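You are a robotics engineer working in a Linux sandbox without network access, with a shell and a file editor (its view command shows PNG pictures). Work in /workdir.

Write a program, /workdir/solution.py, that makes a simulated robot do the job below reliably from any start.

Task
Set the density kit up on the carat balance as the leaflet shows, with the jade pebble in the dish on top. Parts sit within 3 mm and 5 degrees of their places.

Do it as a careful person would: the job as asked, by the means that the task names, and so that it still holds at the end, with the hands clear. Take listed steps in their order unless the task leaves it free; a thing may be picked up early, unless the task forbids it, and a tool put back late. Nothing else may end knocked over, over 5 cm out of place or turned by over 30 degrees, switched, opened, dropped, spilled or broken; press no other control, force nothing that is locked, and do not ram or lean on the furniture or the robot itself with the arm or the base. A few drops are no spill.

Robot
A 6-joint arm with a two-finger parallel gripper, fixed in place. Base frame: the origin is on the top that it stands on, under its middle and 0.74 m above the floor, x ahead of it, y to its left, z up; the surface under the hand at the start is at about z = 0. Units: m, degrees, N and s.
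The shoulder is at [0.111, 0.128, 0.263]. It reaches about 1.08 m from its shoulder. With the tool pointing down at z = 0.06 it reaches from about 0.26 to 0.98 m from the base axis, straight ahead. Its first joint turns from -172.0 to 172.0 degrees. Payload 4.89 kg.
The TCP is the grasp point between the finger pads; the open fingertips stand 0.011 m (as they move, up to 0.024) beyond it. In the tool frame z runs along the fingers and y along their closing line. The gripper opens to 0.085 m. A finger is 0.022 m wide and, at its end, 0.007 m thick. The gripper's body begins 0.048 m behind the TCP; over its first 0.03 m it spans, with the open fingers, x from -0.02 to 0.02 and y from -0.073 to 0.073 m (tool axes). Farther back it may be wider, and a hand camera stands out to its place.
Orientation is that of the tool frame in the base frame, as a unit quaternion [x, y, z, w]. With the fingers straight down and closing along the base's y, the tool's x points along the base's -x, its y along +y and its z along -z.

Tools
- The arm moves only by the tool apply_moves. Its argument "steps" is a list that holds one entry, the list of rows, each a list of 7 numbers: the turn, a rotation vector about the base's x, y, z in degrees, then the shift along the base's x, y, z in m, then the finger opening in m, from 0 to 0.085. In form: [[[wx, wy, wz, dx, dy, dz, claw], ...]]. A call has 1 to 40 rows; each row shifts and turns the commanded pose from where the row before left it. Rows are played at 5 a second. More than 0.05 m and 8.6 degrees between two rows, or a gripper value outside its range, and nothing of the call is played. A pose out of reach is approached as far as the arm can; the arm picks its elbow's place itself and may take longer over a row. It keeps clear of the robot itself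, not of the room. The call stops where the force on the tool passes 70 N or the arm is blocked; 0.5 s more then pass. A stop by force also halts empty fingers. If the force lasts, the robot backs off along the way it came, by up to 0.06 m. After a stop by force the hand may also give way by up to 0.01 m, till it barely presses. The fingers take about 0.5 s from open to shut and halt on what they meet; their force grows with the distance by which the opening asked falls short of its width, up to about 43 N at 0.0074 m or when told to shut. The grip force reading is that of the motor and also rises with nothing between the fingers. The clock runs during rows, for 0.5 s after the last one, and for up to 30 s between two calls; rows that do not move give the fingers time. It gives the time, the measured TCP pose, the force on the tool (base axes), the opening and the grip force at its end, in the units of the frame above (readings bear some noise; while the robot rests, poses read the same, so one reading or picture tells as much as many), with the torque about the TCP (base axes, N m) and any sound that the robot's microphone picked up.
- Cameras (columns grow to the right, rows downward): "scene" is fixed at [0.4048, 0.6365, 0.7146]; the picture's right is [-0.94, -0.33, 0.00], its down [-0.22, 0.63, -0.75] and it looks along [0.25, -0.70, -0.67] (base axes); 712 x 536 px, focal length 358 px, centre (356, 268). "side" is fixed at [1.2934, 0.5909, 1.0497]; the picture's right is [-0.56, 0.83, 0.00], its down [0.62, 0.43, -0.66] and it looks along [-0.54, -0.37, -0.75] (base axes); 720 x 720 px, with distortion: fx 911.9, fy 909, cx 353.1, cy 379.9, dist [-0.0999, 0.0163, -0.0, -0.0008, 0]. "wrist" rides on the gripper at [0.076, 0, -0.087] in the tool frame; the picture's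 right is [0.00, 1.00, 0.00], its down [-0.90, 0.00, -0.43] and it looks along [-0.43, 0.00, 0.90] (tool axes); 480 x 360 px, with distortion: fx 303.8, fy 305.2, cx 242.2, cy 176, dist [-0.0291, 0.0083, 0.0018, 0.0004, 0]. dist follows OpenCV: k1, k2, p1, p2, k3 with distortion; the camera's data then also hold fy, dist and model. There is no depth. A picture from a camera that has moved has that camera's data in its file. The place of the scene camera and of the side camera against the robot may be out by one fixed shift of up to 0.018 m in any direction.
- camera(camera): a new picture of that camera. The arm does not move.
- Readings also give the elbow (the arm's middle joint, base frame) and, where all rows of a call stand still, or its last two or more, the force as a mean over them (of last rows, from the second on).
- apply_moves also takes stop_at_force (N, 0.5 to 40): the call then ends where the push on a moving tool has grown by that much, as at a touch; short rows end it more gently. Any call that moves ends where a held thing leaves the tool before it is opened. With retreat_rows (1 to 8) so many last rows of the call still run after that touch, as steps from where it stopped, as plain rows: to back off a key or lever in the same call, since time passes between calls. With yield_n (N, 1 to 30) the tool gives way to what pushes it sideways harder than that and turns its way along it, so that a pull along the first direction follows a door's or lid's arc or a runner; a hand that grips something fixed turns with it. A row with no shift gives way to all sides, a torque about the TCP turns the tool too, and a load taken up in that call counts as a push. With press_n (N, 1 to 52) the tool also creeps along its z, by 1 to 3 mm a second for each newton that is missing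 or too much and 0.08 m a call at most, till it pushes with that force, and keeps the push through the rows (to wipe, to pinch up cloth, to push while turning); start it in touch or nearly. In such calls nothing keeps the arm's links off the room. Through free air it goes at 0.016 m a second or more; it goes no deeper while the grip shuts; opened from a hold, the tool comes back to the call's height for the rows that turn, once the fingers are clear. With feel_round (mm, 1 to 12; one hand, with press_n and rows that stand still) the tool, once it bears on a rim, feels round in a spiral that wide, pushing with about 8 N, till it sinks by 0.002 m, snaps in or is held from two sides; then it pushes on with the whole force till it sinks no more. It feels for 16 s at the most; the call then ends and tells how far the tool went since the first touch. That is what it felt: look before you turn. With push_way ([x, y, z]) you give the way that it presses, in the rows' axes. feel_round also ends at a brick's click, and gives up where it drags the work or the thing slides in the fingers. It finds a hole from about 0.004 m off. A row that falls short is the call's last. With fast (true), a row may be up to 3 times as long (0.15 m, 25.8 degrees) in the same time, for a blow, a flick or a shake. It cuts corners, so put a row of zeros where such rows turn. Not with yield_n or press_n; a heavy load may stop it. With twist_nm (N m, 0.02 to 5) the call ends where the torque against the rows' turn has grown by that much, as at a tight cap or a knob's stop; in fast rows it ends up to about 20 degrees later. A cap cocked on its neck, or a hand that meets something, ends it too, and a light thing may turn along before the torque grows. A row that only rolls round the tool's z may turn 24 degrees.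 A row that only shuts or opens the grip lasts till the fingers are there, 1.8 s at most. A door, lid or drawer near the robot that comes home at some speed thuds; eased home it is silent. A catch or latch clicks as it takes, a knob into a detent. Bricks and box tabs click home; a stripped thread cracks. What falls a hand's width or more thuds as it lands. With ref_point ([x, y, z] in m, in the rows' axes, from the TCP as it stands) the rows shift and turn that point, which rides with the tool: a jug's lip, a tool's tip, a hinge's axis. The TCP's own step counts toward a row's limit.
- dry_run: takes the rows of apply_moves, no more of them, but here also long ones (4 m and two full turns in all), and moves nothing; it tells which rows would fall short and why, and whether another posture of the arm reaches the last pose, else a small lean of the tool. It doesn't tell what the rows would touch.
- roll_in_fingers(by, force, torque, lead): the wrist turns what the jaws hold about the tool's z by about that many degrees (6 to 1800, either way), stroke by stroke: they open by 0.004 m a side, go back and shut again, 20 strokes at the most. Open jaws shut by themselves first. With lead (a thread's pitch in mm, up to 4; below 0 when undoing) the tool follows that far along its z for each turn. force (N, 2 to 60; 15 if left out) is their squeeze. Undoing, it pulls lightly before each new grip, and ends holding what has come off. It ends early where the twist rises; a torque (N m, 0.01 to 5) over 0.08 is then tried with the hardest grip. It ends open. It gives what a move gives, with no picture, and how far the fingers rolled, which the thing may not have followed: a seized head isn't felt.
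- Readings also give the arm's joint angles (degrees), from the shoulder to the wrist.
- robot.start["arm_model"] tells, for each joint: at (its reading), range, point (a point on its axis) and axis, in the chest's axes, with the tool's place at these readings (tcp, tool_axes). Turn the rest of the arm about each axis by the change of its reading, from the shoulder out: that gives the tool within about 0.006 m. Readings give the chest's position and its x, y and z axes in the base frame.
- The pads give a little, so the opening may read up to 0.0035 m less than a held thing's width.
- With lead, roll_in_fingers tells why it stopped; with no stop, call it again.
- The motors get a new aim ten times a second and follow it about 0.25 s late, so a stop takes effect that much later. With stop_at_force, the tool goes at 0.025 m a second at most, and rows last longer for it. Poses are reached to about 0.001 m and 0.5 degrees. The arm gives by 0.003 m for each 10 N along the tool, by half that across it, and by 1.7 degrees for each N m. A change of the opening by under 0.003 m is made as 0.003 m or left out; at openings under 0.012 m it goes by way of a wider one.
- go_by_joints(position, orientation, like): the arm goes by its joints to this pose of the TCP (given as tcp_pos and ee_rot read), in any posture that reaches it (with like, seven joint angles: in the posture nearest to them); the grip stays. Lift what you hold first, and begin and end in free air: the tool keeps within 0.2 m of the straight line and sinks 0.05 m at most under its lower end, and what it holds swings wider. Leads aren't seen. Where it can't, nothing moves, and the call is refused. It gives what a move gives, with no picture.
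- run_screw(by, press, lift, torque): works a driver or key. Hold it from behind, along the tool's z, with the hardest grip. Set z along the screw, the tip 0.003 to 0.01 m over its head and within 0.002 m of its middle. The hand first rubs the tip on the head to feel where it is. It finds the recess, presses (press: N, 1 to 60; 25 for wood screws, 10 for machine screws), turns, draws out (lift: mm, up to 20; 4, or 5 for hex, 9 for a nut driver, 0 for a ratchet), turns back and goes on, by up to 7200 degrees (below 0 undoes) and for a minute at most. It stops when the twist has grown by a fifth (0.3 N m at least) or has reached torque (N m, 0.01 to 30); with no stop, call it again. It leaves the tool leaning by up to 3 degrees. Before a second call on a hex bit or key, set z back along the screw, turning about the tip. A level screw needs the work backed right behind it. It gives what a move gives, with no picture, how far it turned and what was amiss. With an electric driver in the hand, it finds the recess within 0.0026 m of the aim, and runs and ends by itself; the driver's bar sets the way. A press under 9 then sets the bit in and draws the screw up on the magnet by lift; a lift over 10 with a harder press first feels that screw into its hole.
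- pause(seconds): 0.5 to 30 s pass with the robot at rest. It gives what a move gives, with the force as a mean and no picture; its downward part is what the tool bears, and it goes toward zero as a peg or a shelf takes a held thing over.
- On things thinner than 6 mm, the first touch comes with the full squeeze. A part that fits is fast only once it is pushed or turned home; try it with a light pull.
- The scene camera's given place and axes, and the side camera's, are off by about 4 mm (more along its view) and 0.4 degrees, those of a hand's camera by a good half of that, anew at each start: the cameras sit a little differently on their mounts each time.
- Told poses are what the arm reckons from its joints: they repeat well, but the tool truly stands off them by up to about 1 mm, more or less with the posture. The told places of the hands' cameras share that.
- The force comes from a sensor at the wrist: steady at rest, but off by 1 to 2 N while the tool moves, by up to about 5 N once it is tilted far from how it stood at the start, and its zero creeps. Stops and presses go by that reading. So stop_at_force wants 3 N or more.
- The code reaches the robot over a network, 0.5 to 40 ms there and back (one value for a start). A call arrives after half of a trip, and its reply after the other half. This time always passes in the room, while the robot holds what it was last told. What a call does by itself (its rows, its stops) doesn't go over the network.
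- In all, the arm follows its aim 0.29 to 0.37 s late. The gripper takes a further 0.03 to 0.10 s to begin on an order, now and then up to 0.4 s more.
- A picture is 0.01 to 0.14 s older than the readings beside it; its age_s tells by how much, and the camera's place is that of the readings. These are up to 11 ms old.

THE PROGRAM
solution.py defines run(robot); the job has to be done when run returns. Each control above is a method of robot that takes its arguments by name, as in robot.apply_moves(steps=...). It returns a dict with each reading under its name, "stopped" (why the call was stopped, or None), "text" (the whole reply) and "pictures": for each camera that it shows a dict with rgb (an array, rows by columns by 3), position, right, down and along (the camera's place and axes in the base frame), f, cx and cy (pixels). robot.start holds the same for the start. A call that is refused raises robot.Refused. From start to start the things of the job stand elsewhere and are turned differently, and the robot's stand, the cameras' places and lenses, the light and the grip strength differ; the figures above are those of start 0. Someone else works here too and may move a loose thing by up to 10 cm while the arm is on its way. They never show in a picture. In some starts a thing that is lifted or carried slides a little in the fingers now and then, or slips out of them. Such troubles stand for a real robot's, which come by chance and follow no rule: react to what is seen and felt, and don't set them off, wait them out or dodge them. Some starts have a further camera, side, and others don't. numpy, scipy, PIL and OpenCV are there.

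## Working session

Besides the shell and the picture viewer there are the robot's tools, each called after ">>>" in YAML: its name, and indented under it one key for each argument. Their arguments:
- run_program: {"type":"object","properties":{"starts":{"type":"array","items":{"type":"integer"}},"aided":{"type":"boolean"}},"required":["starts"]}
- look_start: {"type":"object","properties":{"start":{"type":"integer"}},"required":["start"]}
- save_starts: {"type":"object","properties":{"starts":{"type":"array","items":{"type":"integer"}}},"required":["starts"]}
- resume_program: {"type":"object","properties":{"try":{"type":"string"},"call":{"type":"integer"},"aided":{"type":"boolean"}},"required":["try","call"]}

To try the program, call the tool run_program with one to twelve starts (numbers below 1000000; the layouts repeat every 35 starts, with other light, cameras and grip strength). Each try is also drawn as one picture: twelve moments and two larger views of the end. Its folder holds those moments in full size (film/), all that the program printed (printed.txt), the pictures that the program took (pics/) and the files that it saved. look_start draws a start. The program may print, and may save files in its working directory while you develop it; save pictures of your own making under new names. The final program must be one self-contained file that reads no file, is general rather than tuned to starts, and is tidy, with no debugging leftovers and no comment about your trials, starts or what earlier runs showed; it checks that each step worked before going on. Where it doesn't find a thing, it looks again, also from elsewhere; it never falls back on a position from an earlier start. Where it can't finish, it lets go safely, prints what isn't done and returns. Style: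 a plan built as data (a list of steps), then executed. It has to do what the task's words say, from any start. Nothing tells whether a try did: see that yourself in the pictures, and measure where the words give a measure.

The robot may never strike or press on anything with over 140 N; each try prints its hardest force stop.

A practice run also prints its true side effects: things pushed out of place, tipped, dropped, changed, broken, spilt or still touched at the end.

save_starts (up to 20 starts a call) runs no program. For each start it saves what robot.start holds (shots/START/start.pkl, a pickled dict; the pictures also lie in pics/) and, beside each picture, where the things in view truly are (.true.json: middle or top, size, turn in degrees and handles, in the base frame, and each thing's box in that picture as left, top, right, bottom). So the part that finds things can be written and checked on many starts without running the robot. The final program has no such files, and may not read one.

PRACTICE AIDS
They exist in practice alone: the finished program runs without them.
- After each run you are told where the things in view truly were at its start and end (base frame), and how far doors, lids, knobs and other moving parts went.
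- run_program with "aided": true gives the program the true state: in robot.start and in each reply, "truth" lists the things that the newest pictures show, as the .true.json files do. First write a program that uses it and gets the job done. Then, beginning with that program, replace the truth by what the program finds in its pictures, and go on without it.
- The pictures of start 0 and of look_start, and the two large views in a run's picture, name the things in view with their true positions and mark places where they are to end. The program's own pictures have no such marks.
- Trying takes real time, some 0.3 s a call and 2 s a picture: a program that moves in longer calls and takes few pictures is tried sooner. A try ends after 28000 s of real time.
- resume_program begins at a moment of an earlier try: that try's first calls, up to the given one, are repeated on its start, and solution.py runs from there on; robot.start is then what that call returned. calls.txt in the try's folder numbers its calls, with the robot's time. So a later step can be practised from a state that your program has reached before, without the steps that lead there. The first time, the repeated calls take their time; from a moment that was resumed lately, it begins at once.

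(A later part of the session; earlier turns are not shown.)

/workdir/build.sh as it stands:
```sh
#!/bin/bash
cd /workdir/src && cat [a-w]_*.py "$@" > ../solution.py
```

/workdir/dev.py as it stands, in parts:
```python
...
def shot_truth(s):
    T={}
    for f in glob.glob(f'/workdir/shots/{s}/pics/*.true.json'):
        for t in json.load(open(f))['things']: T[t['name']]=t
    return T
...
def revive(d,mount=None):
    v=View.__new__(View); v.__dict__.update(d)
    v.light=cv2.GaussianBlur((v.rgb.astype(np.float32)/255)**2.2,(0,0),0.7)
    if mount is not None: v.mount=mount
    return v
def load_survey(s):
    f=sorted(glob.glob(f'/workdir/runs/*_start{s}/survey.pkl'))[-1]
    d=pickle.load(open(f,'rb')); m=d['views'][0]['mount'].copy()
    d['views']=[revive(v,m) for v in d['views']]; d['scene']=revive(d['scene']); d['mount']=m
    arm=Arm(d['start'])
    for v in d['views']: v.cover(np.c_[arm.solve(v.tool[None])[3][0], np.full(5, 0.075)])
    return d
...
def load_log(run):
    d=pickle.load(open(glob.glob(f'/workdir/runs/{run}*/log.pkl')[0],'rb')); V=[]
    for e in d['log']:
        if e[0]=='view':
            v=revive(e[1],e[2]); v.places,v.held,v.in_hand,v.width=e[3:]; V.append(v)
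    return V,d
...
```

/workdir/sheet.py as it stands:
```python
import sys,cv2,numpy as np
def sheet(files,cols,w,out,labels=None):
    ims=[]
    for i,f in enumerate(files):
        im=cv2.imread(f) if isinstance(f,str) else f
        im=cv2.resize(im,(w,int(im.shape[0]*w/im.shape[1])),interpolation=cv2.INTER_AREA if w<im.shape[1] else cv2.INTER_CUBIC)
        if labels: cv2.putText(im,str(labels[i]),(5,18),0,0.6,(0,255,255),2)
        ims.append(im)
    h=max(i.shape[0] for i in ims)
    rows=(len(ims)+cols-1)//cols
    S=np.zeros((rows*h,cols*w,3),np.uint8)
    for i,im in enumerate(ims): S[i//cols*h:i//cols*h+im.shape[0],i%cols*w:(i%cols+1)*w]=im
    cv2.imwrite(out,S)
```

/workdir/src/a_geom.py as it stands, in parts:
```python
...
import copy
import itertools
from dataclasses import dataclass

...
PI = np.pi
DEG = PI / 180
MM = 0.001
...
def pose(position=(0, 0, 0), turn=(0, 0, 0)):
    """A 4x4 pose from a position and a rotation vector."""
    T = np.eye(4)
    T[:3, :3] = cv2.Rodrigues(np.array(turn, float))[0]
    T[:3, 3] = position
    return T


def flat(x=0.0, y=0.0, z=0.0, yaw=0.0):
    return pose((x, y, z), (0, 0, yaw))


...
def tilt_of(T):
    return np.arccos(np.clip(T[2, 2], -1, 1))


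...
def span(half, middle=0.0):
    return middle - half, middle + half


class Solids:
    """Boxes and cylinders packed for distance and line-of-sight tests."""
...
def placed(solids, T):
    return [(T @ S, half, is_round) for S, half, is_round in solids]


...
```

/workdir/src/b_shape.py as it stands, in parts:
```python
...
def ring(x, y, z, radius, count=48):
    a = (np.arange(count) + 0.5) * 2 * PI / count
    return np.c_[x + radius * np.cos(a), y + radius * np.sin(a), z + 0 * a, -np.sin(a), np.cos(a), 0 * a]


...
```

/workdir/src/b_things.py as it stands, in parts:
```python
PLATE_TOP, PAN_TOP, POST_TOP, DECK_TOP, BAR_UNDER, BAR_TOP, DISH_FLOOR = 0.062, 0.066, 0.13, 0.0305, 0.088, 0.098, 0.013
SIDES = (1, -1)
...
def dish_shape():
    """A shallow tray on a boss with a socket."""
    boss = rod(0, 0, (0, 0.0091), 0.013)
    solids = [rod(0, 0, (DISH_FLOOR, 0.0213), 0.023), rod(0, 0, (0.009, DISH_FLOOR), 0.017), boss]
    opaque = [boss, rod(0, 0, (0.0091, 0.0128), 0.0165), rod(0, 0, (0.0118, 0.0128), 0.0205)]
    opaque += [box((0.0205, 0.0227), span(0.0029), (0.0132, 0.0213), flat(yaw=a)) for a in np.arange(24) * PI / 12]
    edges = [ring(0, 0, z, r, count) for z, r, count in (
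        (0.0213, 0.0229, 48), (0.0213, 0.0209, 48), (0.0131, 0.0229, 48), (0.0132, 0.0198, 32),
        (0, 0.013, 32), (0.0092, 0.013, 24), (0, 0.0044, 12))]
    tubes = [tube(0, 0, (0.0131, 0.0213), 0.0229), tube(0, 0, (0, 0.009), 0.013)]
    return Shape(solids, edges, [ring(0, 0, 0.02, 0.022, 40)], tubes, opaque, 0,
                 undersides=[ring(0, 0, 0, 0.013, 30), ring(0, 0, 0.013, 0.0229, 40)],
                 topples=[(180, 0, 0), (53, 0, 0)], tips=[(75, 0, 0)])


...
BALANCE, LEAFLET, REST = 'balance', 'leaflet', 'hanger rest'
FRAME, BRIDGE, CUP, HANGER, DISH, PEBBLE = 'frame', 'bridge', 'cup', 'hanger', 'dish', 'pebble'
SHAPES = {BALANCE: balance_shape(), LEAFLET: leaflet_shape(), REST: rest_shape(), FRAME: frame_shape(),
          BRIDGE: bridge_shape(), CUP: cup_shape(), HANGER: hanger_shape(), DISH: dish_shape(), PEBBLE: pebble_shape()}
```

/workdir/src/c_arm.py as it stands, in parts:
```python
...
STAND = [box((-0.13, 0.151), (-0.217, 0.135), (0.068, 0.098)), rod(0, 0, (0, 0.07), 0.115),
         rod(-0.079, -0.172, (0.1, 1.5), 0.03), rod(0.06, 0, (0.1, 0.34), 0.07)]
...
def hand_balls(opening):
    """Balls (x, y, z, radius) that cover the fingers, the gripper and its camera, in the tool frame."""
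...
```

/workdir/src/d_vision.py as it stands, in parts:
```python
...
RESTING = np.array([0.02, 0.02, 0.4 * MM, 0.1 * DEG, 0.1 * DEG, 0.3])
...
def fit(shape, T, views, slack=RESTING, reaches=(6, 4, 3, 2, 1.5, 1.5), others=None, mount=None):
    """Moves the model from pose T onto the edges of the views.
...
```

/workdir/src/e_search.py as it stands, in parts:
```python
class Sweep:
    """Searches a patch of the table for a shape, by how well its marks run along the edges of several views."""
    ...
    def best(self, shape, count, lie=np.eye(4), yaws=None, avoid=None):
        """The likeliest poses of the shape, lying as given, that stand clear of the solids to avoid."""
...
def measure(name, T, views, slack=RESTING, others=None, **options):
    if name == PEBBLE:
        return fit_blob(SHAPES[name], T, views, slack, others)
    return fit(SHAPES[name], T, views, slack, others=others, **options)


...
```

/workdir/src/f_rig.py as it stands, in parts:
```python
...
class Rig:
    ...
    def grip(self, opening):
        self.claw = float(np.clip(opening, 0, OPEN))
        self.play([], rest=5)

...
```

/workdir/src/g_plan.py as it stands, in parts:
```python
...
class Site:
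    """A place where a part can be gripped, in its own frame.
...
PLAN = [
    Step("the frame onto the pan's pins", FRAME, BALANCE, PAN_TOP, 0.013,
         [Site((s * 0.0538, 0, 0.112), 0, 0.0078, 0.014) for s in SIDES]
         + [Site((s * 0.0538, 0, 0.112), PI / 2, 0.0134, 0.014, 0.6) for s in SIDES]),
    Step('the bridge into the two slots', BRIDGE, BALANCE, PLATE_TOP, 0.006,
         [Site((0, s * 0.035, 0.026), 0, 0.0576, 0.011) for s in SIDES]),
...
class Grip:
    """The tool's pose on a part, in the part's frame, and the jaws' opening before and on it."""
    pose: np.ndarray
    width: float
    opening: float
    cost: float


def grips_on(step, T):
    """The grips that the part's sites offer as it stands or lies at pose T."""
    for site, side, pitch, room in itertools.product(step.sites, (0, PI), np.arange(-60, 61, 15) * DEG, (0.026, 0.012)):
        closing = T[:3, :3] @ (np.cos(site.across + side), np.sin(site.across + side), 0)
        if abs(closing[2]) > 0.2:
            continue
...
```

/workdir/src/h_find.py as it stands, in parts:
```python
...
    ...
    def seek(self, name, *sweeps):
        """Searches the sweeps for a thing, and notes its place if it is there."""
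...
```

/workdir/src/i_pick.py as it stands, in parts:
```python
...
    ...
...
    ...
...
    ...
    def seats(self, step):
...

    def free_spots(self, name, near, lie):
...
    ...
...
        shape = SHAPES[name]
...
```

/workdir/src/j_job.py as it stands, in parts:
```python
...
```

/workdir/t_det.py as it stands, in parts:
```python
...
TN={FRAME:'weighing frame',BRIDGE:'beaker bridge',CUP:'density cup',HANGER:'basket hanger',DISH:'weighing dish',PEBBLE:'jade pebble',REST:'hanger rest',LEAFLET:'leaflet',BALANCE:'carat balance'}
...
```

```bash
        blockers, rolls = self.blockers(without), self.arm.solve(stack)[0][:, 5]
        merit = np.array([-3 * blockers.hide(eye, points).mean() - 1.5 * (far - 1) - 0.5 * abs(pitch)
                          for eye, (_, far, pitch) in zip(eyes, poses)])
        merit[self.arm.clearance(stack, self.balls(), self.obstacles()) < 0.02] = -np.inf
        views = []
        while len(views) < count and np.isfinite(merit).any():
            unlike = [np.linalg.norm(unit(eyes - target) - unit(view.eye - target), axis=1) for view in (*taken, *views)]
            turn = np.abs(rolls - self.arm.solve(self.tool[None])[0][0, 5])
            best = np.argmax(merit - 0.15 * turn + 2 * np.min([np.full(len(eyes), 0.6), *unlike], 0))
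            merit[best] = -np.inf
            if self.travel(stack[best]):
                views.append(self.look())
        return views

    def note(self, *what):
        pass
E
python3 - <<'E'
def sub(f,a,b,n=1):
    s=open(f).read(); assert a in s,(f,a); open(f,'w').write(s.replace(a,b) if n==0 else s.replace(a,b,n))
f='/workdir/src/g_plan.py'
sub(f,"DECK_TOP, 0.0055, all_round","DECK_TOP, 0.005, all_round")
sub(f,'''0.008, all_round(0.017, 0.0458, 0.009), squeeze=0.005),''','''0.008,
         all_round(0.017, 0.0458, 0.009) + all_round(0, 0.026, 0.006, lambda across: 0.5)),''')
sub(f,'''all_round(0.009, 0.024, 0.005, lambda across: abs(np.cos(across))), squeeze=0.012, drop=0.004),''','''all_round(0.009, 0.024, 0.005, lambda across: abs(np.cos(across))), squeeze=0.012, drop=0.007),''')
sub(f,'''        yield Grip(inverse(T) @ tool, site.width, min(site.width + room, OPEN), site.cost + (0.4 if room < 0.02 else 0))''',
'''        hides_seat = carry(inverse(tool) @ T, SHAPES[step.part].middle)[0] > 0.025
        cost = site.cost + 0.4 * (room < 0.02) + 1.0 * hides_seat
        yield Grip(inverse(T) @ tool, site.width, min(site.width + room, OPEN), cost)''')
E
cat > src/h_find.py <<'E'


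# ---------------------------------------------------------------- finding the things

FOUND = 0.45
SEATED = np.array([0.003, 0.003, 0.003, 2 * DEG, 2 * DEG, 3 * DEG])


def misfit(name, T, seat):
    """How far the part at T is from this seat, sideways, in height and in angle; turns that leave it alike don't count."""
    shape, error = SHAPES[name], inverse(seat) @ T
    shift = carry(error, shape.middle) - shape.middle
    turn = abs(wrap(yaw_of(error) * 2 * PI / shape.period)) * shape.period / (2 * PI) if shape.period else 0.0
    return np.hypot(*shift[:2]), abs(shift[2]), max(turn, tilt_of(error))


def slack_at(T):
    return RESTING if tilt_of(T) < 1.5 * DEG and abs(T[2, 3]) < 0.002 else LOOSE


class Finder(Rig):
    """Keeps track of where the things are. bench is the pose that the table's things are laid out from."""

    def __init__(self, robot):
        super().__init__(robot)
        self.bench, self.lost = np.eye(4), set()

    def find_balance(self):
        """Spots the balance in the scene camera, and makes sure of it with the hand camera."""
        pictures = self.robot.start['pictures']
        for attempt in range(3):
            score, T = spot_balance(View(pictures['scene']))[0]
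            if score > 0.33 or attempt == 2:
                break
            self.move(self.arm.drawn_in(self.tool, 0.4 - 0.05 * attempt, 0.1), TRAVEL)
            pictures = self.robot.camera(camera='scene')['pictures']
        self.ascend(self.raised(self.tool, 0.33 - self.tool[2, 3]))
        self.unseen = [box(span(2), span(2), (0, 0.27))]
        views = self.look_round(carry(T, (0, 0.02, 0.05)), 0.42, 3)
        shape = SHAPES[BALANCE]
        sweep = Sweep(views, flat(*T[:2, 3], 0, yaw_of(T)), span(0.25), span(0.25), 0.005)
        guesses = [guess for turn in (0, PI) for guess in sweep.best(shape, 2, yaws=turn + np.arange(-3, 3.1, 1.5) * DEG)]
        T = max((fit(shape, guess, views) for guess in guesses), key=lambda found: found.merit).pose
        found = fit(shape, T, views, reaches=(6, 6, 4, 3, 2, 1.5, 1.5), mount=self.mount)
        if found.merit < 0.5:
            raise Unable("the balance isn't to be seen")
        self.bench = self.places[BALANCE] = found.pose
        self.room.append(box(span(2), (-1, -0.41), (0, 2), self.bench))
        return views

    def look_over_table(self, taken, spots=(-0.3, 0.3), depth=0.03, count=3):
        spots = sorted((carry(self.bench, (u, depth, 0.03)) for u in spots), key=lambda p: np.linalg.norm(p - self.tool[:3, 3]))
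        return [view for spot in spots for view in self.look_round(spot, 0.42, count, taken=taken)]

    def table_sweep(self, views):
        return Sweep(views, self.bench, span(0.6), (-0.33, 0.28), 0.005)

    def seek(self, name, *sweeps):
        """Searches the sweeps for a thing, and notes its place if it is there."""
        yaws = np.arange(-24, 25, 1.2) * DEG if name == LEAFLET else None
        others, avoid = self.blockers([name]), Solids(STAND + self.things([name]))
        found = max((search(name, sweep, others, avoid, yaws) for sweep in sweeps), key=lambda found: found.merit)
        self.note('seek', name, found)
        if found.merit >= FOUND:
            self.places[name] = found.pose
        return found.merit >= FOUND

    def survey(self):
        """Finds every thing on the table from above, and sets the hand camera's mount right on the balance."""
        views = self.find_balance()
        self.unseen = [box(span(2), (-0.41, -0.05), (0, 0.27), self.bench), box(span(2), (-0.05, 0.3), (0, 0.16), self.bench)]
        views += self.look_over_table([])
        self.places[BALANCE] = fit(SHAPES[BALANCE], self.bench, views, reaches=(4, 3, 2, 1.5, 1.5), mount=self.mount).pose
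        missing = [LEAFLET, REST, BRIDGE, HANGER, FRAME, PEBBLE, DISH, CUP]
        for depth in (0.15, -0.1, None):
            sweep = self.table_sweep(views)
            missing = [name for name in missing if not self.seek(name, sweep)]
            if not missing or depth is None:
                break
            views += self.look_over_table(views, (-0.35, 0, 0.35), depth, 2)
        self.unseen = [] if LEAFLET in self.places else self.unseen[:1]
        close = self.look_round(carry(self.bench, (0, 0, PAN_TOP)), 0.2, 4, [BALANCE])
        found = fit(SHAPES[BALANCE], self.places[BALANCE], close + views[:3], reaches=(6, 4, 3, 2, 1.5, 1.5, 1.5),
                    others=self.blockers([BALANCE]), mount=self.mount)
        self.note('calibrate', BALANCE, found)
        self.places[BALANCE] = found.pose
        self.refresh(views)

    def refresh(self, views, without=()):
        """Fits the loose things in these views anew, and marks those as lost that are no longer where they were."""
        for name, T in list(self.places.items()):
            if name in (BALANCE, *without, *self.seated):
                continue
            found = measure(name, T, views, slack_at(T), self.blockers([name]))
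            if found.merit > 0.55 and found.seen > 1:
                self.places[name] = found.pose
            elif found.seen > 0.6 and found.support * min(1.0, found.tinted + 0.4) < 0.38:
                self.note('gone', name, found)
                self.lost.add(name)

    def look_at(self, name, count=2):
        points = carry(self.places[name], SHAPES[name].marks[::5, :3])
        return self.look_round(points, 0.2 + 0.4 * np.ptp(points[:, 2]), count, [name])

    def find_again(self, name):
        """Looks for a thing that isn't where it was: round that place first, then all over the table."""
        def top(views):
            return Sweep(views, self.places[BALANCE] @ flat(z=PLATE_TOP), span(0.15), span(0.15), 0.004)

        self.lost.discard(name)
        if name in self.places:
            centre = carry(self.places[name], SHAPES[name].middle) * (1, 1, 0)
            views = self.look_round(centre + 0.03 * UP, 0.38, 4, [name])
            near = Sweep(views, shifted(self.bench, centre - self.bench[:3, 3]), span(0.26), span(0.26), 0.004)
            if self.seek(name, near, top(views)):
                return True
        views = []
        for depth in (0.03, 0.15, -0.1):
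            views += self.look_over_table(views, (-0.33, 0, 0.33), depth, 2)
            if self.seek(name, self.table_sweep(views), top(views)):
                return True
        return False

    def locate(self, name):
        """Measures a part that isn't seated from close by, and finds the things again that have gone from their places."""
        for attempt in range(3):
            if (attempt or name in self.lost or name not in self.places) and not self.find_again(name):
                break
            views = self.look_at(name, 2 if slack_at(self.places[name]) is RESTING else 4)
            T, others = self.places[name], self.blockers([name])
            found = measure(name, T, views, slack_at(T), others, reaches=(10, 6, 4, 3, 2, 1.5, 1.5))
            if found.merit < FOUND and T[2, 3] > 0.03:
                found = grope(name, T, views, LOOSE, others, span(0.006), span(0.006), (0, 0.007, 0.014), (0,))
            self.note('locate', name, found)
            if found.merit >= FOUND:
                self.places[name] = found.pose
                self.refresh(views, [name])
                for other in sorted(self.lost):
                    self.find_again(other)
                return
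        raise Unable(f"the {name} isn't to be seen")

    def confirm(self, name):
        """Makes sure in a new picture that the part and its neighbours are still in their places. Returns its pose."""
        T, views = self.places[name], [self.look()]
        found = measure(name, T, views, slack_at(T) * (0.2, 0.2, 0.02, 0.1, 0.1, 0.2), self.blockers([name]))
        self.note('hover', name, found)
        if found.seen > 0.15 and (found.support < 0.42 or misfit(name, found.pose, T)[0] > 0.004):
            self.lost.add(name)
        self.refresh(views, [name])
        if self.lost:
            raise Trouble(f"the {' and the '.join(sorted(self.lost))} can't be seen in the same place any more")
        return T if name == PEBBLE else found.pose

    def is_seated(self, step, views):
        """Whether the views show the part on its seat; None if they show too little of it."""
        name, seat = step.part, self.places[step.onto] @ flat(z=step.height)
        found = measure(name, self.places[name], views, SEATED, self.blockers([name]))
        sideways, height, angle = misfit(name, found.pose, seat)
        self.note('seated', name, found, np.array([sideways / MM, height / MM, angle / DEG]).round(2))
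        if found.merit < FOUND:
            return None if found.seen < 0.3 else False
        self.places[name] = found.pose
        if name == PEBBLE:
            return sideways < 0.012 and height < 0.005
        return sideways < 0.0026 and height < 0.0025 and angle < 4 * DEG
E
cat > src/i_pick.py <<'E'


# ---------------------------------------------------------------- choosing a grip

class Picker(Finder):
    """Chooses grips and places that leave room for the hand and the arm."""

    def rise(self, name, T):
        """How far the part at T has to go up to be above the things near it."""
        near = np.vstack([moved_balls(SHAPES[other].balls, P) for other, P in self.places.items() if other not in (name, LEAFLET)])
        near = near[np.linalg.norm(near[:, :2] - carry(T, SHAPES[name].middle)[:2], axis=1) < 0.16]
        return max((near[:, 2] + near[:, 3]).max(initial=0) + 0.02 - heights(SHAPES[name].balls, T)[0], 0.03)

    @staticmethod
    def over(name, T, tool):
        """How far the tool has to go up for its fingers to be above the part at T."""
        return max(heights(SHAPES[name].balls, T)[1] + 0.04 - tool[2, 3], 0.045)

    def column_cost(self, name, T, grip, solids):
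        """What speaks against taking the tool straight up from the part at T with this grip; inf if it can't be done."""
        tool = T @ grip.pose
        lean = np.arccos(np.clip(-tool[2, 2], -1, 1))
        if lean > 62 * DEG or abs(tool[2, 1]) > 0.3:
            return np.inf
        hand = hand_balls(grip.opening)
        if heights(hand, tool)[0] < 0.001:
            return np.inf
        column = np.array([shifted(tool, UP * h) for h in np.linspace(0, max(self.rise(name, T), self.over(name, T, tool)), 14)])
        joints, fine, links, _ = self.arm.solve(column)
        if not fine.all() or heights(links[0], np.eye(4))[0] < 0.015:
            return np.inf
        gap = self.arm.clearance(column, hand, solids).min()
        if gap < 0.002:
            return np.inf
        stretch = max(0.0, 1 - joints[:, 2].min() / (35 * DEG))
        roll = max(0.0, np.abs(joints[:, 5]).max() / PI - 0.8)
        return (lean / (25 * DEG)) ** 2 + 1.5 * max(0.0, 1 - gap / 0.015) + 2 * stretch + roll

    def grips(self, step):
        """The grips that can be had on the part where it is, as pairs (cost, grip), the best first."""
        name, T = step.part, self.places[step.part]
        solids, own = Solids(self.solids([name])), Solids(SHAPES[name].solids)

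        def gap(grip, opening, lifts):
            hand = moved_balls(hand_balls(opening), grip.pose)
            return min((own.distance(hand[:, :3] + lift * T[2, :3]) - hand[:, 3]).min() for lift in lifts)

        picks = [(grip.cost + self.column_cost(name, T, grip, solids), grip) for grip in grips_on(step, T)
                 if gap(grip, grip.opening, (0, 0.015, 0.03, 0.05)) > 0.0015 and gap(grip, grip.width + 0.004, (0,)) > -0.0015]
        return sorted((pair for pair in picks if np.isfinite(pair[0])), key=lambda pair: pair[0])

    def choose(self, name, T, grips, targets):
        """The best of the grips on the part at T that also serves at one of the targets, with that target; else None."""
        solids = Solids(self.solids([name]))
        best, choice = np.inf, None
        for cost, grip in grips:
            twist = flat(yaw=0 if SHAPES[name].period else -np.arctan2(grip.pose[1, 1], grip.pose[0, 1]))
            rolls = self.arm.solve(np.array([T] + [target @ twist for target in targets]) @ grip.pose)[0][:, 5]
            for target, roll in zip(targets, rolls[1:]):
                total = cost + 0.1 * abs(roll - rolls[0])
                total += self.column_cost(name, target @ twist, grip, solids) if total < best else 0
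                if total < best:
                    best, choice = total, (grip, target @ twist)
        return choice

    def seats(self, step):
        """The poses in which the part may be let go over its seat."""
        turns = np.arange(0, 2 * PI - 1e-6, SHAPES[step.part].period or 15 * DEG)
        return [self.places[step.onto] @ flat(z=step.height + step.drop, yaw=turn) for turn in turns]

    def free_spots(self, name, near, lie):
        """Poses in which to set a part down, lying as given, in the clearest places near this point."""
        grid = np.array([(u, v, 0.02) for u in np.arange(-0.42, 0.43, 0.03) for v in np.arange(-0.12, 0.19, 0.03)])
        grid = carry(self.bench, grid)
        plate, half, _ = STAND[0]
        room = Solids([(plate, half + 0.1 * UP, False)] + self.things([name])).distance(grid)
        worth = np.minimum(room, 0.11) - 0.1 * np.linalg.norm((grid - near)[:, :2], axis=1)
        need = np.linalg.norm(carry(lie, SHAPES[name].edges[:, :3])[:, :2], axis=1).max() + 0.015
        spots = []
        for index in np.argsort(-worth):
            if room[index] > max(need, 0.06) and len(spots) < 4 and all(np.linalg.norm(grid[index] - s) > 0.1 for s in spots):
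                spots.append(grid[index])
        lies = [lie] if tilt_of(lie) < 0.01 else [lie, SHAPES[name].laid(lie @ flat(yaw=PI))]
        return [flat(*spot[:2], 0, turn) @ one for spot in spots for one in lies for turn in np.arange(12) * PI / 6]

    @staticmethod
    def stopovers(name, T):
        """The ways to lay the part down that bring it nearer to upright than it is at T; at last the way it lies."""
        shape = SHAPES[name]
        nearer = [lie for lie in shape.lies[1:] + shape.tips if tilt_of(lie) < tilt_of(T) - 15 * DEG]
        return [np.eye(4), *sorted(nearer, key=tilt_of), shape.laid(T)]
E
cat > src/j_job.py <<'E'


# ---------------------------------------------------------------- doing the job

AS_GRIPPED = np.array([1.5 * MM, 1.0 * MM, 0.1 * MM, 0.2 * DEG, 0.2 * DEG, 1.0 * DEG])
SLID = np.array([0.004, 0.001, 0.004, 1.0 * DEG, 5 * DEG, 1.5 * DEG])
BEARER = np.array([MM, MM, 0.1 * MM, 0.03 * DEG, 0.03 * DEG, 0.3 * DEG])


def next_nudge(misses):
    """The sideways offset from the measured seat that is likeliest to go in, given those that met the rim."""
    grid = np.stack(np.meshgrid(*[np.linspace(-3, 3, 31) * MM] * 2), -1)
    belief = np.exp(-0.5 * (grid ** 2).sum(2) / (0.9 * MM) ** 2)
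    for miss in misses:
        belief *= 1 - 0.75 * np.exp(-(((grid - miss) ** 2).sum(2) / (1.1 * MM) ** 2) ** 2)
    return np.r_[grid.reshape(-1, 2)[np.argmax(ndimage.gaussian_filter(belief, 3))], 0]


class Job(Picker):
    """Moves the parts one by one."""

    def __init__(self, robot):
        super().__init__(robot)
        self.grasp, self.taken_from, self.held_width, self.anchor = None, np.eye(4), 0.0, np.eye(4)

    # ---- taking

    def take(self, step, grip):
        """Grips the part and lifts it clear of its neighbours."""
        name, T = step.part, self.places[step.part]
        over, rise = self.over(name, T, T @ grip.pose), self.rise(name, T)
        self.grip(grip.opening)
        self.go(self.overhead(T @ grip.pose, max(over, rise)))
        self.confirm(name)
        self.move(shifted(T @ grip.pose, UP * over), CARRY)
        T = self.confirm(name)
        self.settle(shifted(T @ grip.pose, UP * over), tries=1)
        if not self.play(timed(line(self.tool, T @ grip.pose), NEAR), stop_at_force=5):
            raise Trouble(f'the fingers met something on their way down to the {name}')
        self.settle(T @ grip.pose, tries=2)
        self.grip(grip.width - step.squeeze)
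        self.note('gripped', name, None)
        if not -0.006 < self.width - grip.width < 0.006 or self.width < self.claw + 0.0008:
            self.grip(grip.opening)
            raise Trouble(f"the jaws didn't close on the {name}")
        self.held, self.grasp, self.held_width, self.taken_from = name, grip, self.width, self.places.pop(name)
        self.anchor = inverse(self.tool) @ T
        self.anchor[1, 3] = inverse(grip.pose)[1, 3]
        self.in_hand = self.anchor
        start = self.tool.copy()
        self.move(shifted(start, UP * 0.015), NEAR / 2)
        self.ascend(self.overhead(start, rise))
        self.check_hand()

    def holding(self):
        return self.width > max(self.held_width - 0.004, self.claw + 0.0008)

    def check_hand(self):
        """Makes sure that the part is still in the fingers, and measures how it sits there. Returns the view."""
        if not self.holding():
            raise Trouble(f'the {self.held} is no longer in the fingers')
        view = self.look()
        name, near = self.held, copy.copy(view)
        near.tool = np.eye(4)
        if name == PEBBLE:
            return view
        found = measure(name, self.anchor, [near], AS_GRIPPED, reaches=(8, 6, 4, 3, 2, 1.5, 1.5))
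        slid = measure(name, found.pose, [near], SLID, reaches=(8, 6, 4, 3, 2, 1.5, 1.5))
        if slid.support < 0.6:
            slides = np.arange(-0.012, 0.0121, 0.004)
            other = grope(name, self.anchor, [near], SLID, None, slides, (0,), slides + 0.006, np.arange(-14, 15, 7) * DEG)
            slid = max(slid, other, key=lambda one: one.merit)
        self.note('in hand', name, found)
        self.note('in hand?', name, slid)
        if slid.support > max(found.support + 0.07, 0.45):
            found, self.anchor = slid, slid.pose
            self.note('event', name, 'slid')
        if found.support > 0.4:
            self.in_hand = found.pose
        return view

    # ---- putting

    def bring(self, place):
        """Moves the held part straight to this pose, if the hand has room there."""
        goal = place @ inverse(self.in_hand)
        if self.arm.clearance(line(self.tool, goal), hand_balls(self.grasp.opening), Solids([TABLE] + self.solids())).min() < -0.002:
            raise Trouble(f'the {self.held} has slid so far that the hand has no room')
        self.move(goal, stop_at_force=8)

    def lower(self, place, force=4):
        """Lowers the held part straight down to the height of this pose. False if it touches before."""
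        down = place[2, 3] - (self.tool @ self.in_hand)[2, 3]
        return self.play(timed(line(self.tool, shifted(self.tool, UP * down)), CREEP), stop_at_force=force)

    def aim_at(self, step, target):
        """The target, after the held part and the thing that is to bear it have been measured in one picture."""
        view, T = self.check_hand(), self.places[step.onto]
        found = fit(SHAPES[step.onto], T, [view], BEARER, (4, 3, 2, 1.5, 1.5), self.blockers([step.onto]))
        self.note('target', step.onto, found)
        if found.seen > 0.25 and found.support < 0.3:
            raise Trouble(f"the {step.onto} can't be seen in the same place any more")
        return found.pose @ inverse(T) @ target if found.seen > 0.1 and found.support > 0.45 else target

    def seat(self, step, target):
        """Lowers the held part onto its seat and lets go; where it meets a rim, tries a little to the side."""
        name, rise, misses = step.part, self.rise(step.part, target), []
        clear, joint = step.entry + 0.003, (0, 0, step.meets)
        self.go(shifted(target, UP * rise) @ inverse(self.in_hand))
        self.aim_at(step, target)
        self.bring(shifted(target, UP * min(rise, step.entry + 0.015)))
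        self.check_hand()
        while len(misses) < 10:
            self.bring(shifted(target, UP * clear))
            aim = self.aim_at(step, target)
            self.settle(shifted(aim, next_nudge(misses) + UP * clear) @ inverse(self.in_hand), carry(self.in_hand, joint))
            self.note('aligned', name, aim)
            for force in (4, 6, 6):
                before = self.tool[2, 3]
                home = self.lower(aim, force)
                self.note('lowered', name, aim)
                height = misfit(name, self.tool @ self.in_hand, aim)[1]
                if home or height < 0.0015 or before - self.tool[2, 3] < 0.0007:
                    break
            self.check_hand()
            sideways, height, angle = misfit(name, self.tool @ self.in_hand, aim)
            if sideways < 0.003 and height < max(0.002, 0.5 * step.entry) and angle < 4 * DEG:
                return self.release(shifted(aim, -UP * step.drop))
            self.note('event', name, f'not in: {sideways:.4f} {height:.4f} {angle / DEG:.1f}')
            misses.append((carry(self.tool @ self.in_hand, joint) - carry(aim, joint))[:2])
            self.move(shifted(self.tool, UP * (clear + 0.001 - min(height, step.entry))), NEAR / 2)
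        raise Trouble(f"the {name} doesn't go onto its seat")

    def set_down(self, place):
        """Lays the held part on the table and lets go."""
        self.go(self.overhead(place @ inverse(self.in_hand), self.rise(self.held, place)))
        self.check_hand()
        self.bring(shifted(place, UP * 0.012))
        self.check_hand()
        self.settle(shifted(place, UP * 0.008) @ inverse(self.in_hand), tries=2)
        self.lower(shifted(place, UP * -0.002))
        self.release(place)

    def release(self, T):
        name, self.held = self.held, None
        self.places[name] = T
        self.grip(self.grasp.opening)
        start = self.tool.copy()
        self.move(shifted(start, UP * 0.02), NEAR / 2)
        self.ascend(self.raised(start, self.over(name, T, start) + 0.01))
        self.grip(OPEN)

    # ---- after a trouble

    def withdraw(self):
        """Takes the tool straight up till the hand is above all that stands near it, and opens it if it is empty."""
        near = [heights(SHAPES[name].balls, T)[1] for name, T in self.places.items()
                if name != LEAFLET and np.linalg.norm((T - self.tool)[:2, 3]) < 0.2]
        self.ascend(self.overhead(self.tool, max(near, default=0) + 0.04 - heights(self.balls(), self.tool)[0]))
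        if not self.held:
            self.grip(OPEN)

    def free_hand(self):
        """Gets the hand clear, and sets down what it still holds."""
        self.play([], rest=4)
        if self.held and not self.holding():
            self.note('event', self.held, f'slipped {(self.tool @ self.in_hand)[:3, 3].round(3)}')
            self.places[self.held] = flat(*carry(self.tool @ self.in_hand, SHAPES[self.held].middle)[:2])
            self.lost.add(self.held)
            self.held = None
        self.withdraw()
        if self.held:
            self.check_hand()
            name, T = self.held, self.tool @ self.in_hand
            grips = [(0.0, Grip(inverse(self.in_hand), self.grasp.width, self.grasp.opening, 0.0))]
            for lie in [*self.stopovers(name, self.taken_from), SHAPES[name].laid(T)]:
                choice = self.choose(name, T, grips, self.free_spots(name, self.taken_from[:3, 3], lie))
                if choice:
                    return self.set_down(choice[1])
            raise Unable(f'there is no room to set the {name} down')

    def let_go(self):
        """Ends with an empty hand that is clear of everything."""
        for _ in range(3):
            with contextlib.suppress(Trouble, Unable, self.robot.Refused):
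                return self.free_hand()
        with contextlib.suppress(Trouble, self.robot.Refused):
            if self.held:
                self.play(timed(line(self.tool, shifted(self.tool, -UP * heights(self.balls(), self.tool)[0])), NEAR), stop_at_force=4)
                self.release(self.tool @ self.in_hand)

    # ---- the steps

    def move_part(self, step):
        """Takes the part to its seat (True); if no grip serves for that, to a free spot from where one may (False)."""
        name = step.part
        self.locate(name)
        T, grips = self.places[name], self.grips(step)
        choice = self.choose(name, T, grips, self.seats(step))
        if choice:
            self.note('chosen', name, choice[0])
            self.take(step, choice[0])
            self.seat(step, choice[1])
            return True
        for lie in self.stopovers(name, T):
            choice = self.choose(name, T, grips, self.free_spots(name, T[:3, 3], lie))
            if choice:
                self.note('event', name, choice[0], 'regrasp', tilt_of(lie) / DEG)
                self.take(step, choice[0])
                self.set_down(choice[1])
                return False
        raise Unable(f'there is no room to grip the {name}')

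    def review(self, plan):
        """Looks at the parts seated so far from the top down, and strikes off those that aren't on their seats."""
        while self.seated:
            step = plan[len(self.seated) - 1]
            if self.is_seated(step, self.look_at(step.part, 3)) is not False:
                return
            self.note('event', step.part, 'not seated')
            self.seated.pop()

    def carry_out(self, plan):
        tries, troubled = collections.Counter(), False
        while len(self.seated) < len(plan):
            step = plan[len(self.seated)]
            tries[step.part] += 1
            if tries[step.part] > 12:
                raise Unable(f"the {step.part} doesn't get onto its seat")
            try:
                if troubled:
                    self.free_hand()
                    self.review(plan)
                    troubled = False
                elif self.move_part(step):
                    self.seated.append(step.part)
                    self.review(plan)
            except Trouble as trouble:
                print(f'{trouble}; trying again')
                self.note('trouble', step.part, '')
                troubled = True

    def inspect(self, plan):
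        """The steps that a last look from all round doesn't show as done."""
        views = self.look_round(carry(self.places[BALANCE], (0, 0, 0.13)), 0.3, 4, self.seated)
        return [step for step in plan if self.is_seated(step, views) is False]


def run(robot):
    job = Job(robot)
    try:
        job.survey()
        job.carry_out(PLAN)
        undone = job.inspect(PLAN)
    except (Trouble, Unable, robot.Refused) as reason:
        print(f'Stopped: {reason}.')
        undone = PLAN[len(job.seated):]
    job.let_go()
    for step in undone:
        print(f'Not done: put {step.words}.')
    if not undone:
        print('The density kit is set up, with the pebble in the dish.')
E
rm src/h_job.py
sed -i 's/^import copy$/import collections\nimport contextlib\nimport copy/' src/a_geom.py
cat > src/x_debug.py <<'E'


import pickle, traceback, time
np.set_printoptions(suppress=True, linewidth=170)
LOG = []
_look = Rig.look
def look(self):
    v = _look(self)
    LOG.append(('view', {k: x for k, x in vars(v).items() if k != 'light'}, self.mount.copy(), dict(self.places), self.held, self.in_hand.copy(), self.width))
    return v
Rig.look = look
def short(T): return f'{(T[:3,3]*1000).round(1)} y{yaw_of(T)/DEG:.1f} t{tilt_of(T)/DEG:.1f}'
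def diff(A, B): return f'd{((A[:3,3]-B[:3,3])*1000).round(1)} r{(rotvec(A[:3,:3]@B[:3,:3].T)/DEG).round(1)}'
CALLS = [0]
def note(self, what, name, x, *more):
    if what == 'reply':
        self.reply = x; CALLS[0] += 1
        return
    n = sum(e[0] == 'view' for e in LOG)
    t = f'[{n-1}|{CALLS[0]+n}] {what} {name} '
    if isinstance(x, Fit):
        ref = self.anchor if what[:7] == 'in hand' else self.places.get(name)
        t += f's{x.support:.2f} n{x.seen:.1f} c{x.tinted:.1f} ' + (diff(x.pose, ref) if ref is not None and what not in ('seek','seated') else short(x.pose))
    elif isinstance(x, Grip):
        T = self.places[name] @ x.pose
        t += f'at {(x.pose[:3,3]*1000).round()} w{x.width} o{x.opening:.3f} lean {np.arccos(-T[2,2])/DEG:.0f} cost {x.cost:.1f}'
    elif what in ('aligned', 'lowered'):
        t += diff(self.tool @ self.in_hand, x) + f" F{self.reply.get('mean force', self.reply['force'])} {str(self.reply['stopped'])[:18]}"
    elif x is None:
        t += f"w{self.width} claw{self.claw:.4f} f{self.reply['gripper_force']} F{self.reply['force']}"
    else: t += str(x)
    if what == 'calibrate':
        X = inverse(MOUNT) @ self.mount; t += f' mount {(X[:3,3]*1000).round(1)} {(rotvec(X)/DEG).round(2)}'
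    t += ' '.join(['', *map(str, more)])
    LOG.append(('note', t, x.pose if isinstance(x, (Fit, Grip)) else x))
    open('notes.txt', 'a').write(t + '\n')
    if what in ('trouble', 'gone', 'event'): print(t)
Rig.note = note
_run = run
def run(robot):
    try: _run(robot)
    except Exception: print(traceback.format_exc()[-600:])
    pickle.dump(dict(log=LOG, start={k: v for k, v in robot.start.items() if k != 'pictures'}), open('log.pkl', 'wb'))
E
./build.sh x_debug.py && python3 -c "import solution" && df -h . | tail -1; du -sh runs; cat t_det.py | head -40
```

```text
/dev/vda        252G  2.1G   80G   3% /
493M	runs
from dev import *
TN={FRAME:'weighing frame',BRIDGE:'beaker bridge',CUP:'density cup',HANGER:'basket hanger',DISH:'weighing dish',PEBBLE:'jade pebble',REST:'hanger rest',LEAFLET:'leaflet',BALANCE:'carat balance'}
MID={FRAME:(0,0,.072),BRIDGE:(0,0,.018),CUP:(0,0,.035),HANGER:(0,0,.053),DISH:(0,0,.011),PEBBLE:(0,0,.008),REST:(0,0,.056),LEAFLET:(0,-.0965,.133),BALANCE:(0,.032,.04)}
if __name__=='__main__':
  for s in map(int,sys.argv[1:]):
    d=load_survey(s); tr=shot_truth(s); V=d['views']; m=d['mount']
    t0=time.time(); sh=SHAPES[BALANCE]
    g=Sweep(V,d['T'],(-0.2,0.2),(-0.2,0.25),0.005).best(sh,1,yaws=np.arange(-3,3.1,1.5)*DEG)[0]
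    f=fit(sh,fit(sh,g,V).pose,V,RESTING,(6,6,4,3,2,1.5,1.5),mount=m); B=f.pose
    print('==',s,end='')
    places={BALANCE:B}
    sw=Sweep(V,B,(-0.6,0.6),(-0.33,0.28),0.005)
    for name in (LEAFLET,REST,BRIDGE,HANGER,FRAME,PEBBLE,DISH,CUP):
        avoid=Solids(STAND+[x for n,T in places.items() for x in placed(SHAPES[n].solids,T)])
        others=Solids(STAND+[x for n,T in places.items() for x in placed(SHAPES[n].blockers,T)])
        b=search(name,sw,others,avoid,yaws=np.arange(-20,21,1.2)*DEG if name==LEAFLET else None)
        e=np.linalg.norm(carry(b.pose,MID[name])-tr[TN[name]]['centre'])*1000 if TN[name] in tr else -1
        print(f' {name[-4:]} {b.merit:.2f} e{e:.0f}'+(f' tilt{tilt_of(b.pose)/DEG:.0f}' if tilt_of(b.pose)>.02 else '')+(f" y{wrap(2*(yaw_of(b.pose)-tr[TN[name]]['yaw']*DEG))/2/DEG:.0f}" if name==PEBBLE else ''),end=' |')
        places[name]=b.pose
    print('%.0fs'%(time.time()-t0))
```

```bash
cd /workdir; (python3 t_det.py 5 13 0 > v/det1.txt &) ; cat > t_pick.py <<'E'
from dev import *
class Fake:
    def __init__(s,k): s.start=pickle.load(open(f'shots/{k}/start.pkl','rb'))
V,d=load_log('010_start1')
j=Job(Fake(1)); j.places=dict(V[-1].places); j.bench=j.places[BALANCE]; j.seated=[FRAME,BRIDGE,CUP,HANGER]
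out,t=pickle.load(open('runs/013_start1/out.pkl','rb')); W=[revive(o) for o in out]
t0=time.time()
sw=Sweep([W[i] for i in (0,2,4,13)],flat(.4,0),span(.2),span(.2),.004)
for lie in SHAPES[DISH].lies:
    print([(round(f.merit,2),f.pose[:3,3].round(3)) for f in (measure(DISH,T,sw.views,RESTING) for T in sw.best(SHAPES[DISH],2,lie))])
print(j.seek(DISH,sw), j.places[DISH][:3,3], tilt_of(j.places[DISH])/DEG, time.time()-t0)
def plan(step):
    t0=time.time(); name=step.part; T=j.places[name]; g=j.grips(step)
    c=j.choose(name,T,g,j.seats(step)); what='seat'
    if not c:
        for lie in j.stopovers(name,T):
            c=j.choose(name,T,g,j.free_spots(name,T[:3,3],lie)); what=f'tilt {tilt_of(lie)/DEG:.0f}'
            if c: break
    print(name,f'tilt {tilt_of(T)/DEG:.0f}',len(g),'grips ->',what if c else None, *([f'w{c[0].width} lean {np.arccos(-(T@c[0].pose)[2,2])/DEG:.0f} -> {np.arccos(-(c[1]@c[0].pose)[2,2])/DEG:.0f}'] if c else []),f'{time.time()-t0:.1f}s')
plan(PLAN[4])
base={n:T for n,T in j.places.items() if n!=DISH}
for k,step in enumerate(PLAN):
    for lie in SHAPES[step.part].lies:
        for yaw in (0.3,1.9):
            j.places={n:T for n,T in base.items() if n in (BALANCE,LEAFLET,REST,*[s.part for s in PLAN[:k]])}
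            if k==5: j.places[DISH]=base[HANGER]@flat(z=BAR_TOP)
            j.seated=[s.part for s in PLAN[:k]]
            j.places[step.part]=flat(.38,.08,0,yaw)@lie
            plan(step)
E
python3 t_pick.py; cat v/det1.txt
```

```text
[(np.float64(0.27), array([ 0.389, -0.004, -0.   ])), (np.float64(0.2), array([ 0.42 , -0.092,  0.   ]))]
[(np.float64(0.66), array([ 0.384, -0.01 ,  0.021])), (np.float64(0.19), array([ 0.35 , -0.04 ,  0.021]))]
[(np.float64(0.21), array([ 0.359, -0.032,  0.01 ])), (np.float64(0.21), array([ 0.403, -0.032,  0.01 ]))]
True [ 0.38385965 -0.01019331  0.02069011] 179.97946333522276 1.154923677444458
dish tilt 180 162 grips -> tilt 75 w0.026 lean 45 -> 60 6.8s
frame tilt 0 104 grips -> seat w0.0078 lean 0 -> 0 0.6s
frame tilt 0 90 grips -> seat w0.0078 lean 0 -> 0 0.5s
frame tilt 93 0 grips -> None 0.1s
frame tilt 93 0 grips -> None 0.1s
bridge tilt 0 50 grips -> seat w0.0576 lean 0 -> 0 0.4s
bridge tilt 0 38 grips -> seat w0.0576 lean 0 -> 0 0.3s
bridge tilt 180 18 grips -> tilt 90 w0.0576 lean 30 -> 60 0.8s
bridge tilt 180 14 grips -> tilt 90 w0.0576 lean 30 -> 60 0.5s
bridge tilt 90 38 grips -> seat w0.0576 lean 45 -> 45 0.3s
bridge tilt 90 28 grips -> seat w0.0576 lean 45 -> 45 0.3s
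bridge tilt 90 0 grips -> None 0.0s
bridge tilt 90 0 grips -> None 0.0s
cup tilt 0 280 grips -> seat w0.051 lean 0 -> 0 2.0s
cup tilt 0 282 grips -> seat w0.051 lean 0 -> 0 1.9s
hanger tilt 0 59 grips -> seat w0.0176 lean 0 -> 0 0.5s
hanger tilt 0 99 grips -> seat w0.0176 lean 0 -> 0 0.6s
hanger tilt 94 50 grips -> seat w0.032 lean 45 -> 49 0.4s
hanger tilt 94 28 grips -> seat w0.032 lean 45 -> 49 0.3s
hanger tilt 62 60 grips -> seat w0.0176 lean 30 -> 32 0.6s
hanger tilt 62 90 grips -> seat w0.0176 lean 30 -> 32 0.8s
dish tilt 0 248 grips -> seat w0.0458 lean 0 -> 0 2.4s
dish tilt 0 244 grips -> seat w0.0458 lean 0 -> 0 2.4s
dish tilt 180 273 grips -> tilt 75 w0.026 lean 45 -> 60 9.9s
dish tilt 180 275 grips -> tilt 75 w0.026 lean 60 -> 45 9.7s
dish tilt 53 28 grips -> seat w0.0458 lean 30 -> 23 1.3s
dish tilt 53 18 grips -> seat w0.0458 lean 30 -> 23 1.4s
pebble tilt 0 248 grips -> seat w0.024 lean 0 -> 0 3.9s
pebble tilt 0 244 grips -> seat w0.024 lean 0 -> 0 5.1s
== 5 flet 0.69 e-1 | rest 0.76 e1 | idge 0.54 e1 | nger 0.72 e0 | rame 0.69 e0 | bble 0.79 e1 y-11 | dish 0.53 e1 | cup 0.63 e0 |11s
== 13 flet 0.65 e3 | rest 0.68 e4 | idge 0.63 e2 | nger 0.70 e3 tilt94 | rame 0.71 e3 | bble 0.83 e4 y-10 | dish 0.61 e3 | cup 0.66 e2 |6s
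== 0 flet 0.65 e2 | rest 0.74 e2 | idge 0.58 e2 | nger 0.70 e2 | rame 0.68 e2 | bble 0.79 e2 y-2 | dish 0.54 e1 | cup 0.71 e3 |11s
```

```bash
cd /workdir && cat > ed.py <<'E'
def sub(f,a,b,n=1):
    f='/workdir/src/'+f
    s=open(f).read(); assert a in s,(f,a); open(f,'w').write(s.replace(a,b) if n==0 else s.replace(a,b,n))
E
python3 - <<'E'
from ed import sub
sub('i_pick.py','''        hand = hand_balls(grip.opening)
        if heights''','''        hand = grip.hand
        if heights''')
sub('g_plan.py','''    opening: float
    cost: float
''','''    opening: float
    cost: float

    @functools.cached_property
    def hand(self):
        """Balls that cover the hand with the jaws open, and its fingers when they are on the part."""
        shut = hand_balls(self.width)
        return np.vstack([hand_balls(self.opening), shut[shut[:, 2] > -0.02]])
''')
sub('a_geom.py','import itertools\n','import functools\nimport itertools\n')
sub('j_job.py',"hand_balls(self.grasp.opening), Solids","self.grasp.hand, Solids")
sub('g_plan.py','''         + [Site((s * 0.0538, 0, 0.112), PI / 2''','''         + [Site((s * 0.0538, 0, z), 0, 0.0078, 0.004, 1 + 10 * z) for s in SIDES for z in (0.05, 0.08, 0.112)]
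         + [Site((s * 0.0538, 0, 0.112), PI / 2''')
E
cat > t1.py <<'E'
from dev import *
from t_det import TN
def mk(edges):
    sh=dish_shape(); sh.edges=np.vstack([ring(0,0,z*MM,r*MM,c) for z,r,c in edges]); return sh
U=[(0,13,32),(9.2,13,24),(0,4.4,12)]
var={'now':[(21.3,22.9,48),(21.3,20.9,48),(13.1,22.9,48),(13.2,19.8,32)]+U,'nofloor':[(21.3,22.9,48),(21.3,20.9,48),(13.1,22.9,48)]+U,
 'noinner':[(21.3,22.9,48),(13.1,22.9,48),(13.2,19.8,24)]+U,'light':[(21.3,22.9,64),(21.3,20.9,32),(13.1,22.9,32),(13.2,19.8,16)]+U,'old':[(20.9,22.9,48),(20.9,21,48),(12.9,22.9,48)]+U}
S={k:mk(e) for k,e in var.items()}
print(list(S))
for s in (0,1,2,3,4,5,6,8,9,10,11,12,13,14,42):
    d=load_survey(s); tr=shot_truth(s); V=d['views']; m=d['mount']; sh=SHAPES[BALANCE]
    g=Sweep(V,d['T'],(-0.2,0.2),(-0.2,0.25),0.005).best(sh,1,yaws=np.arange(-3,3.1,1.5)*DEG)[0]
    f=fit(sh,fit(sh,g,V).pose,V,RESTING,(6,6,4,3,2,1.5,1.5),mount=m)
    if 'weighing dish' not in tr: continue
    T=flat(*tr['weighing dish']['centre'][:2]); oth=Solids(STAND+placed(sh.blockers,f.pose))
    print(s,[round(float(fit(x,T,V,others=oth).merit),2) for x in S.values()])
E
python3 t1.py > v/o1.txt & python3 t_pick.py | grep -E "^(frame|hanger)"; wait; cat v/o1.txt
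```

```text
frame tilt 0 284 grips -> seat w0.0078 lean 0 -> 0 1.6s
frame tilt 0 192 grips -> seat w0.0078 lean 0 -> 0 1.3s
frame tilt 93 142 grips -> seat w0.0078 lean 45 -> 48 1.1s
frame tilt 93 100 grips -> seat w0.0078 lean 45 -> 48 0.9s
hanger tilt 0 58 grips -> seat w0.0176 lean 0 -> 0 0.6s
hanger tilt 0 98 grips -> seat w0.0176 lean 0 -> 0 0.8s
hanger tilt 94 50 grips -> tilt 0 w0.0055 lean 45 -> 50 0.8s
hanger tilt 94 28 grips -> tilt 0 w0.0055 lean 45 -> 50 1.0s
hanger tilt 62 60 grips -> seat w0.0176 lean 30 -> 32 0.8s
hanger tilt 62 90 grips -> seat w0.0176 lean 30 -> 32 0.9s
['now', 'nofloor', 'noinner', 'light', 'old']
0 [0.54, 0.53, 0.53, 0.56, 0.49]
1 [0.61, 0.59, 0.63, 0.64, 0.61]
2 [0.59, 0.57, 0.61, 0.61, 0.58]
3 [0.61, 0.59, 0.57, 0.62, 0.52]
4 [0.54, 0.53, 0.57, 0.57, 0.56]
5 [0.53, 0.52, 0.53, 0.54, 0.51]
6 [0.61, 0.6, 0.62, 0.63, 0.6]
8 [0.53, 0.52, 0.56, 0.57, 0.54]
9 [0.58, 0.56, 0.6, 0.61, 0.58]
10 [0.56, 0.56, 0.57, 0.58, 0.56]
11 [0.55, 0.53, 0.57, 0.59, 0.56]
12 [0.58, 0.57, 0.54, 0.58, 0.51]
13 [0.57, 0.56, 0.59, 0.6, 0.57]
14 [0.63, 0.62, 0.64, 0.66, 0.6]
42 [0.56, 0.55, 0.57, 0.57, 0.55]
```

```bash
cd /workdir && python3 - <<'E'
from ed import sub
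sub('b_things.py',"(0.0213, 0.0229, 48), (0.0213, 0.0209, 48), (0.0131, 0.0229, 48), (0.0132, 0.0198, 32),","(0.0212, 0.0229, 64), (0.0212, 0.0209, 32), (0.0131, 0.0229, 32), (0.0132, 0.0198, 16),")
E
./build.sh x_debug.py && python3 -c "import solution"
```

```text
(no output)
```

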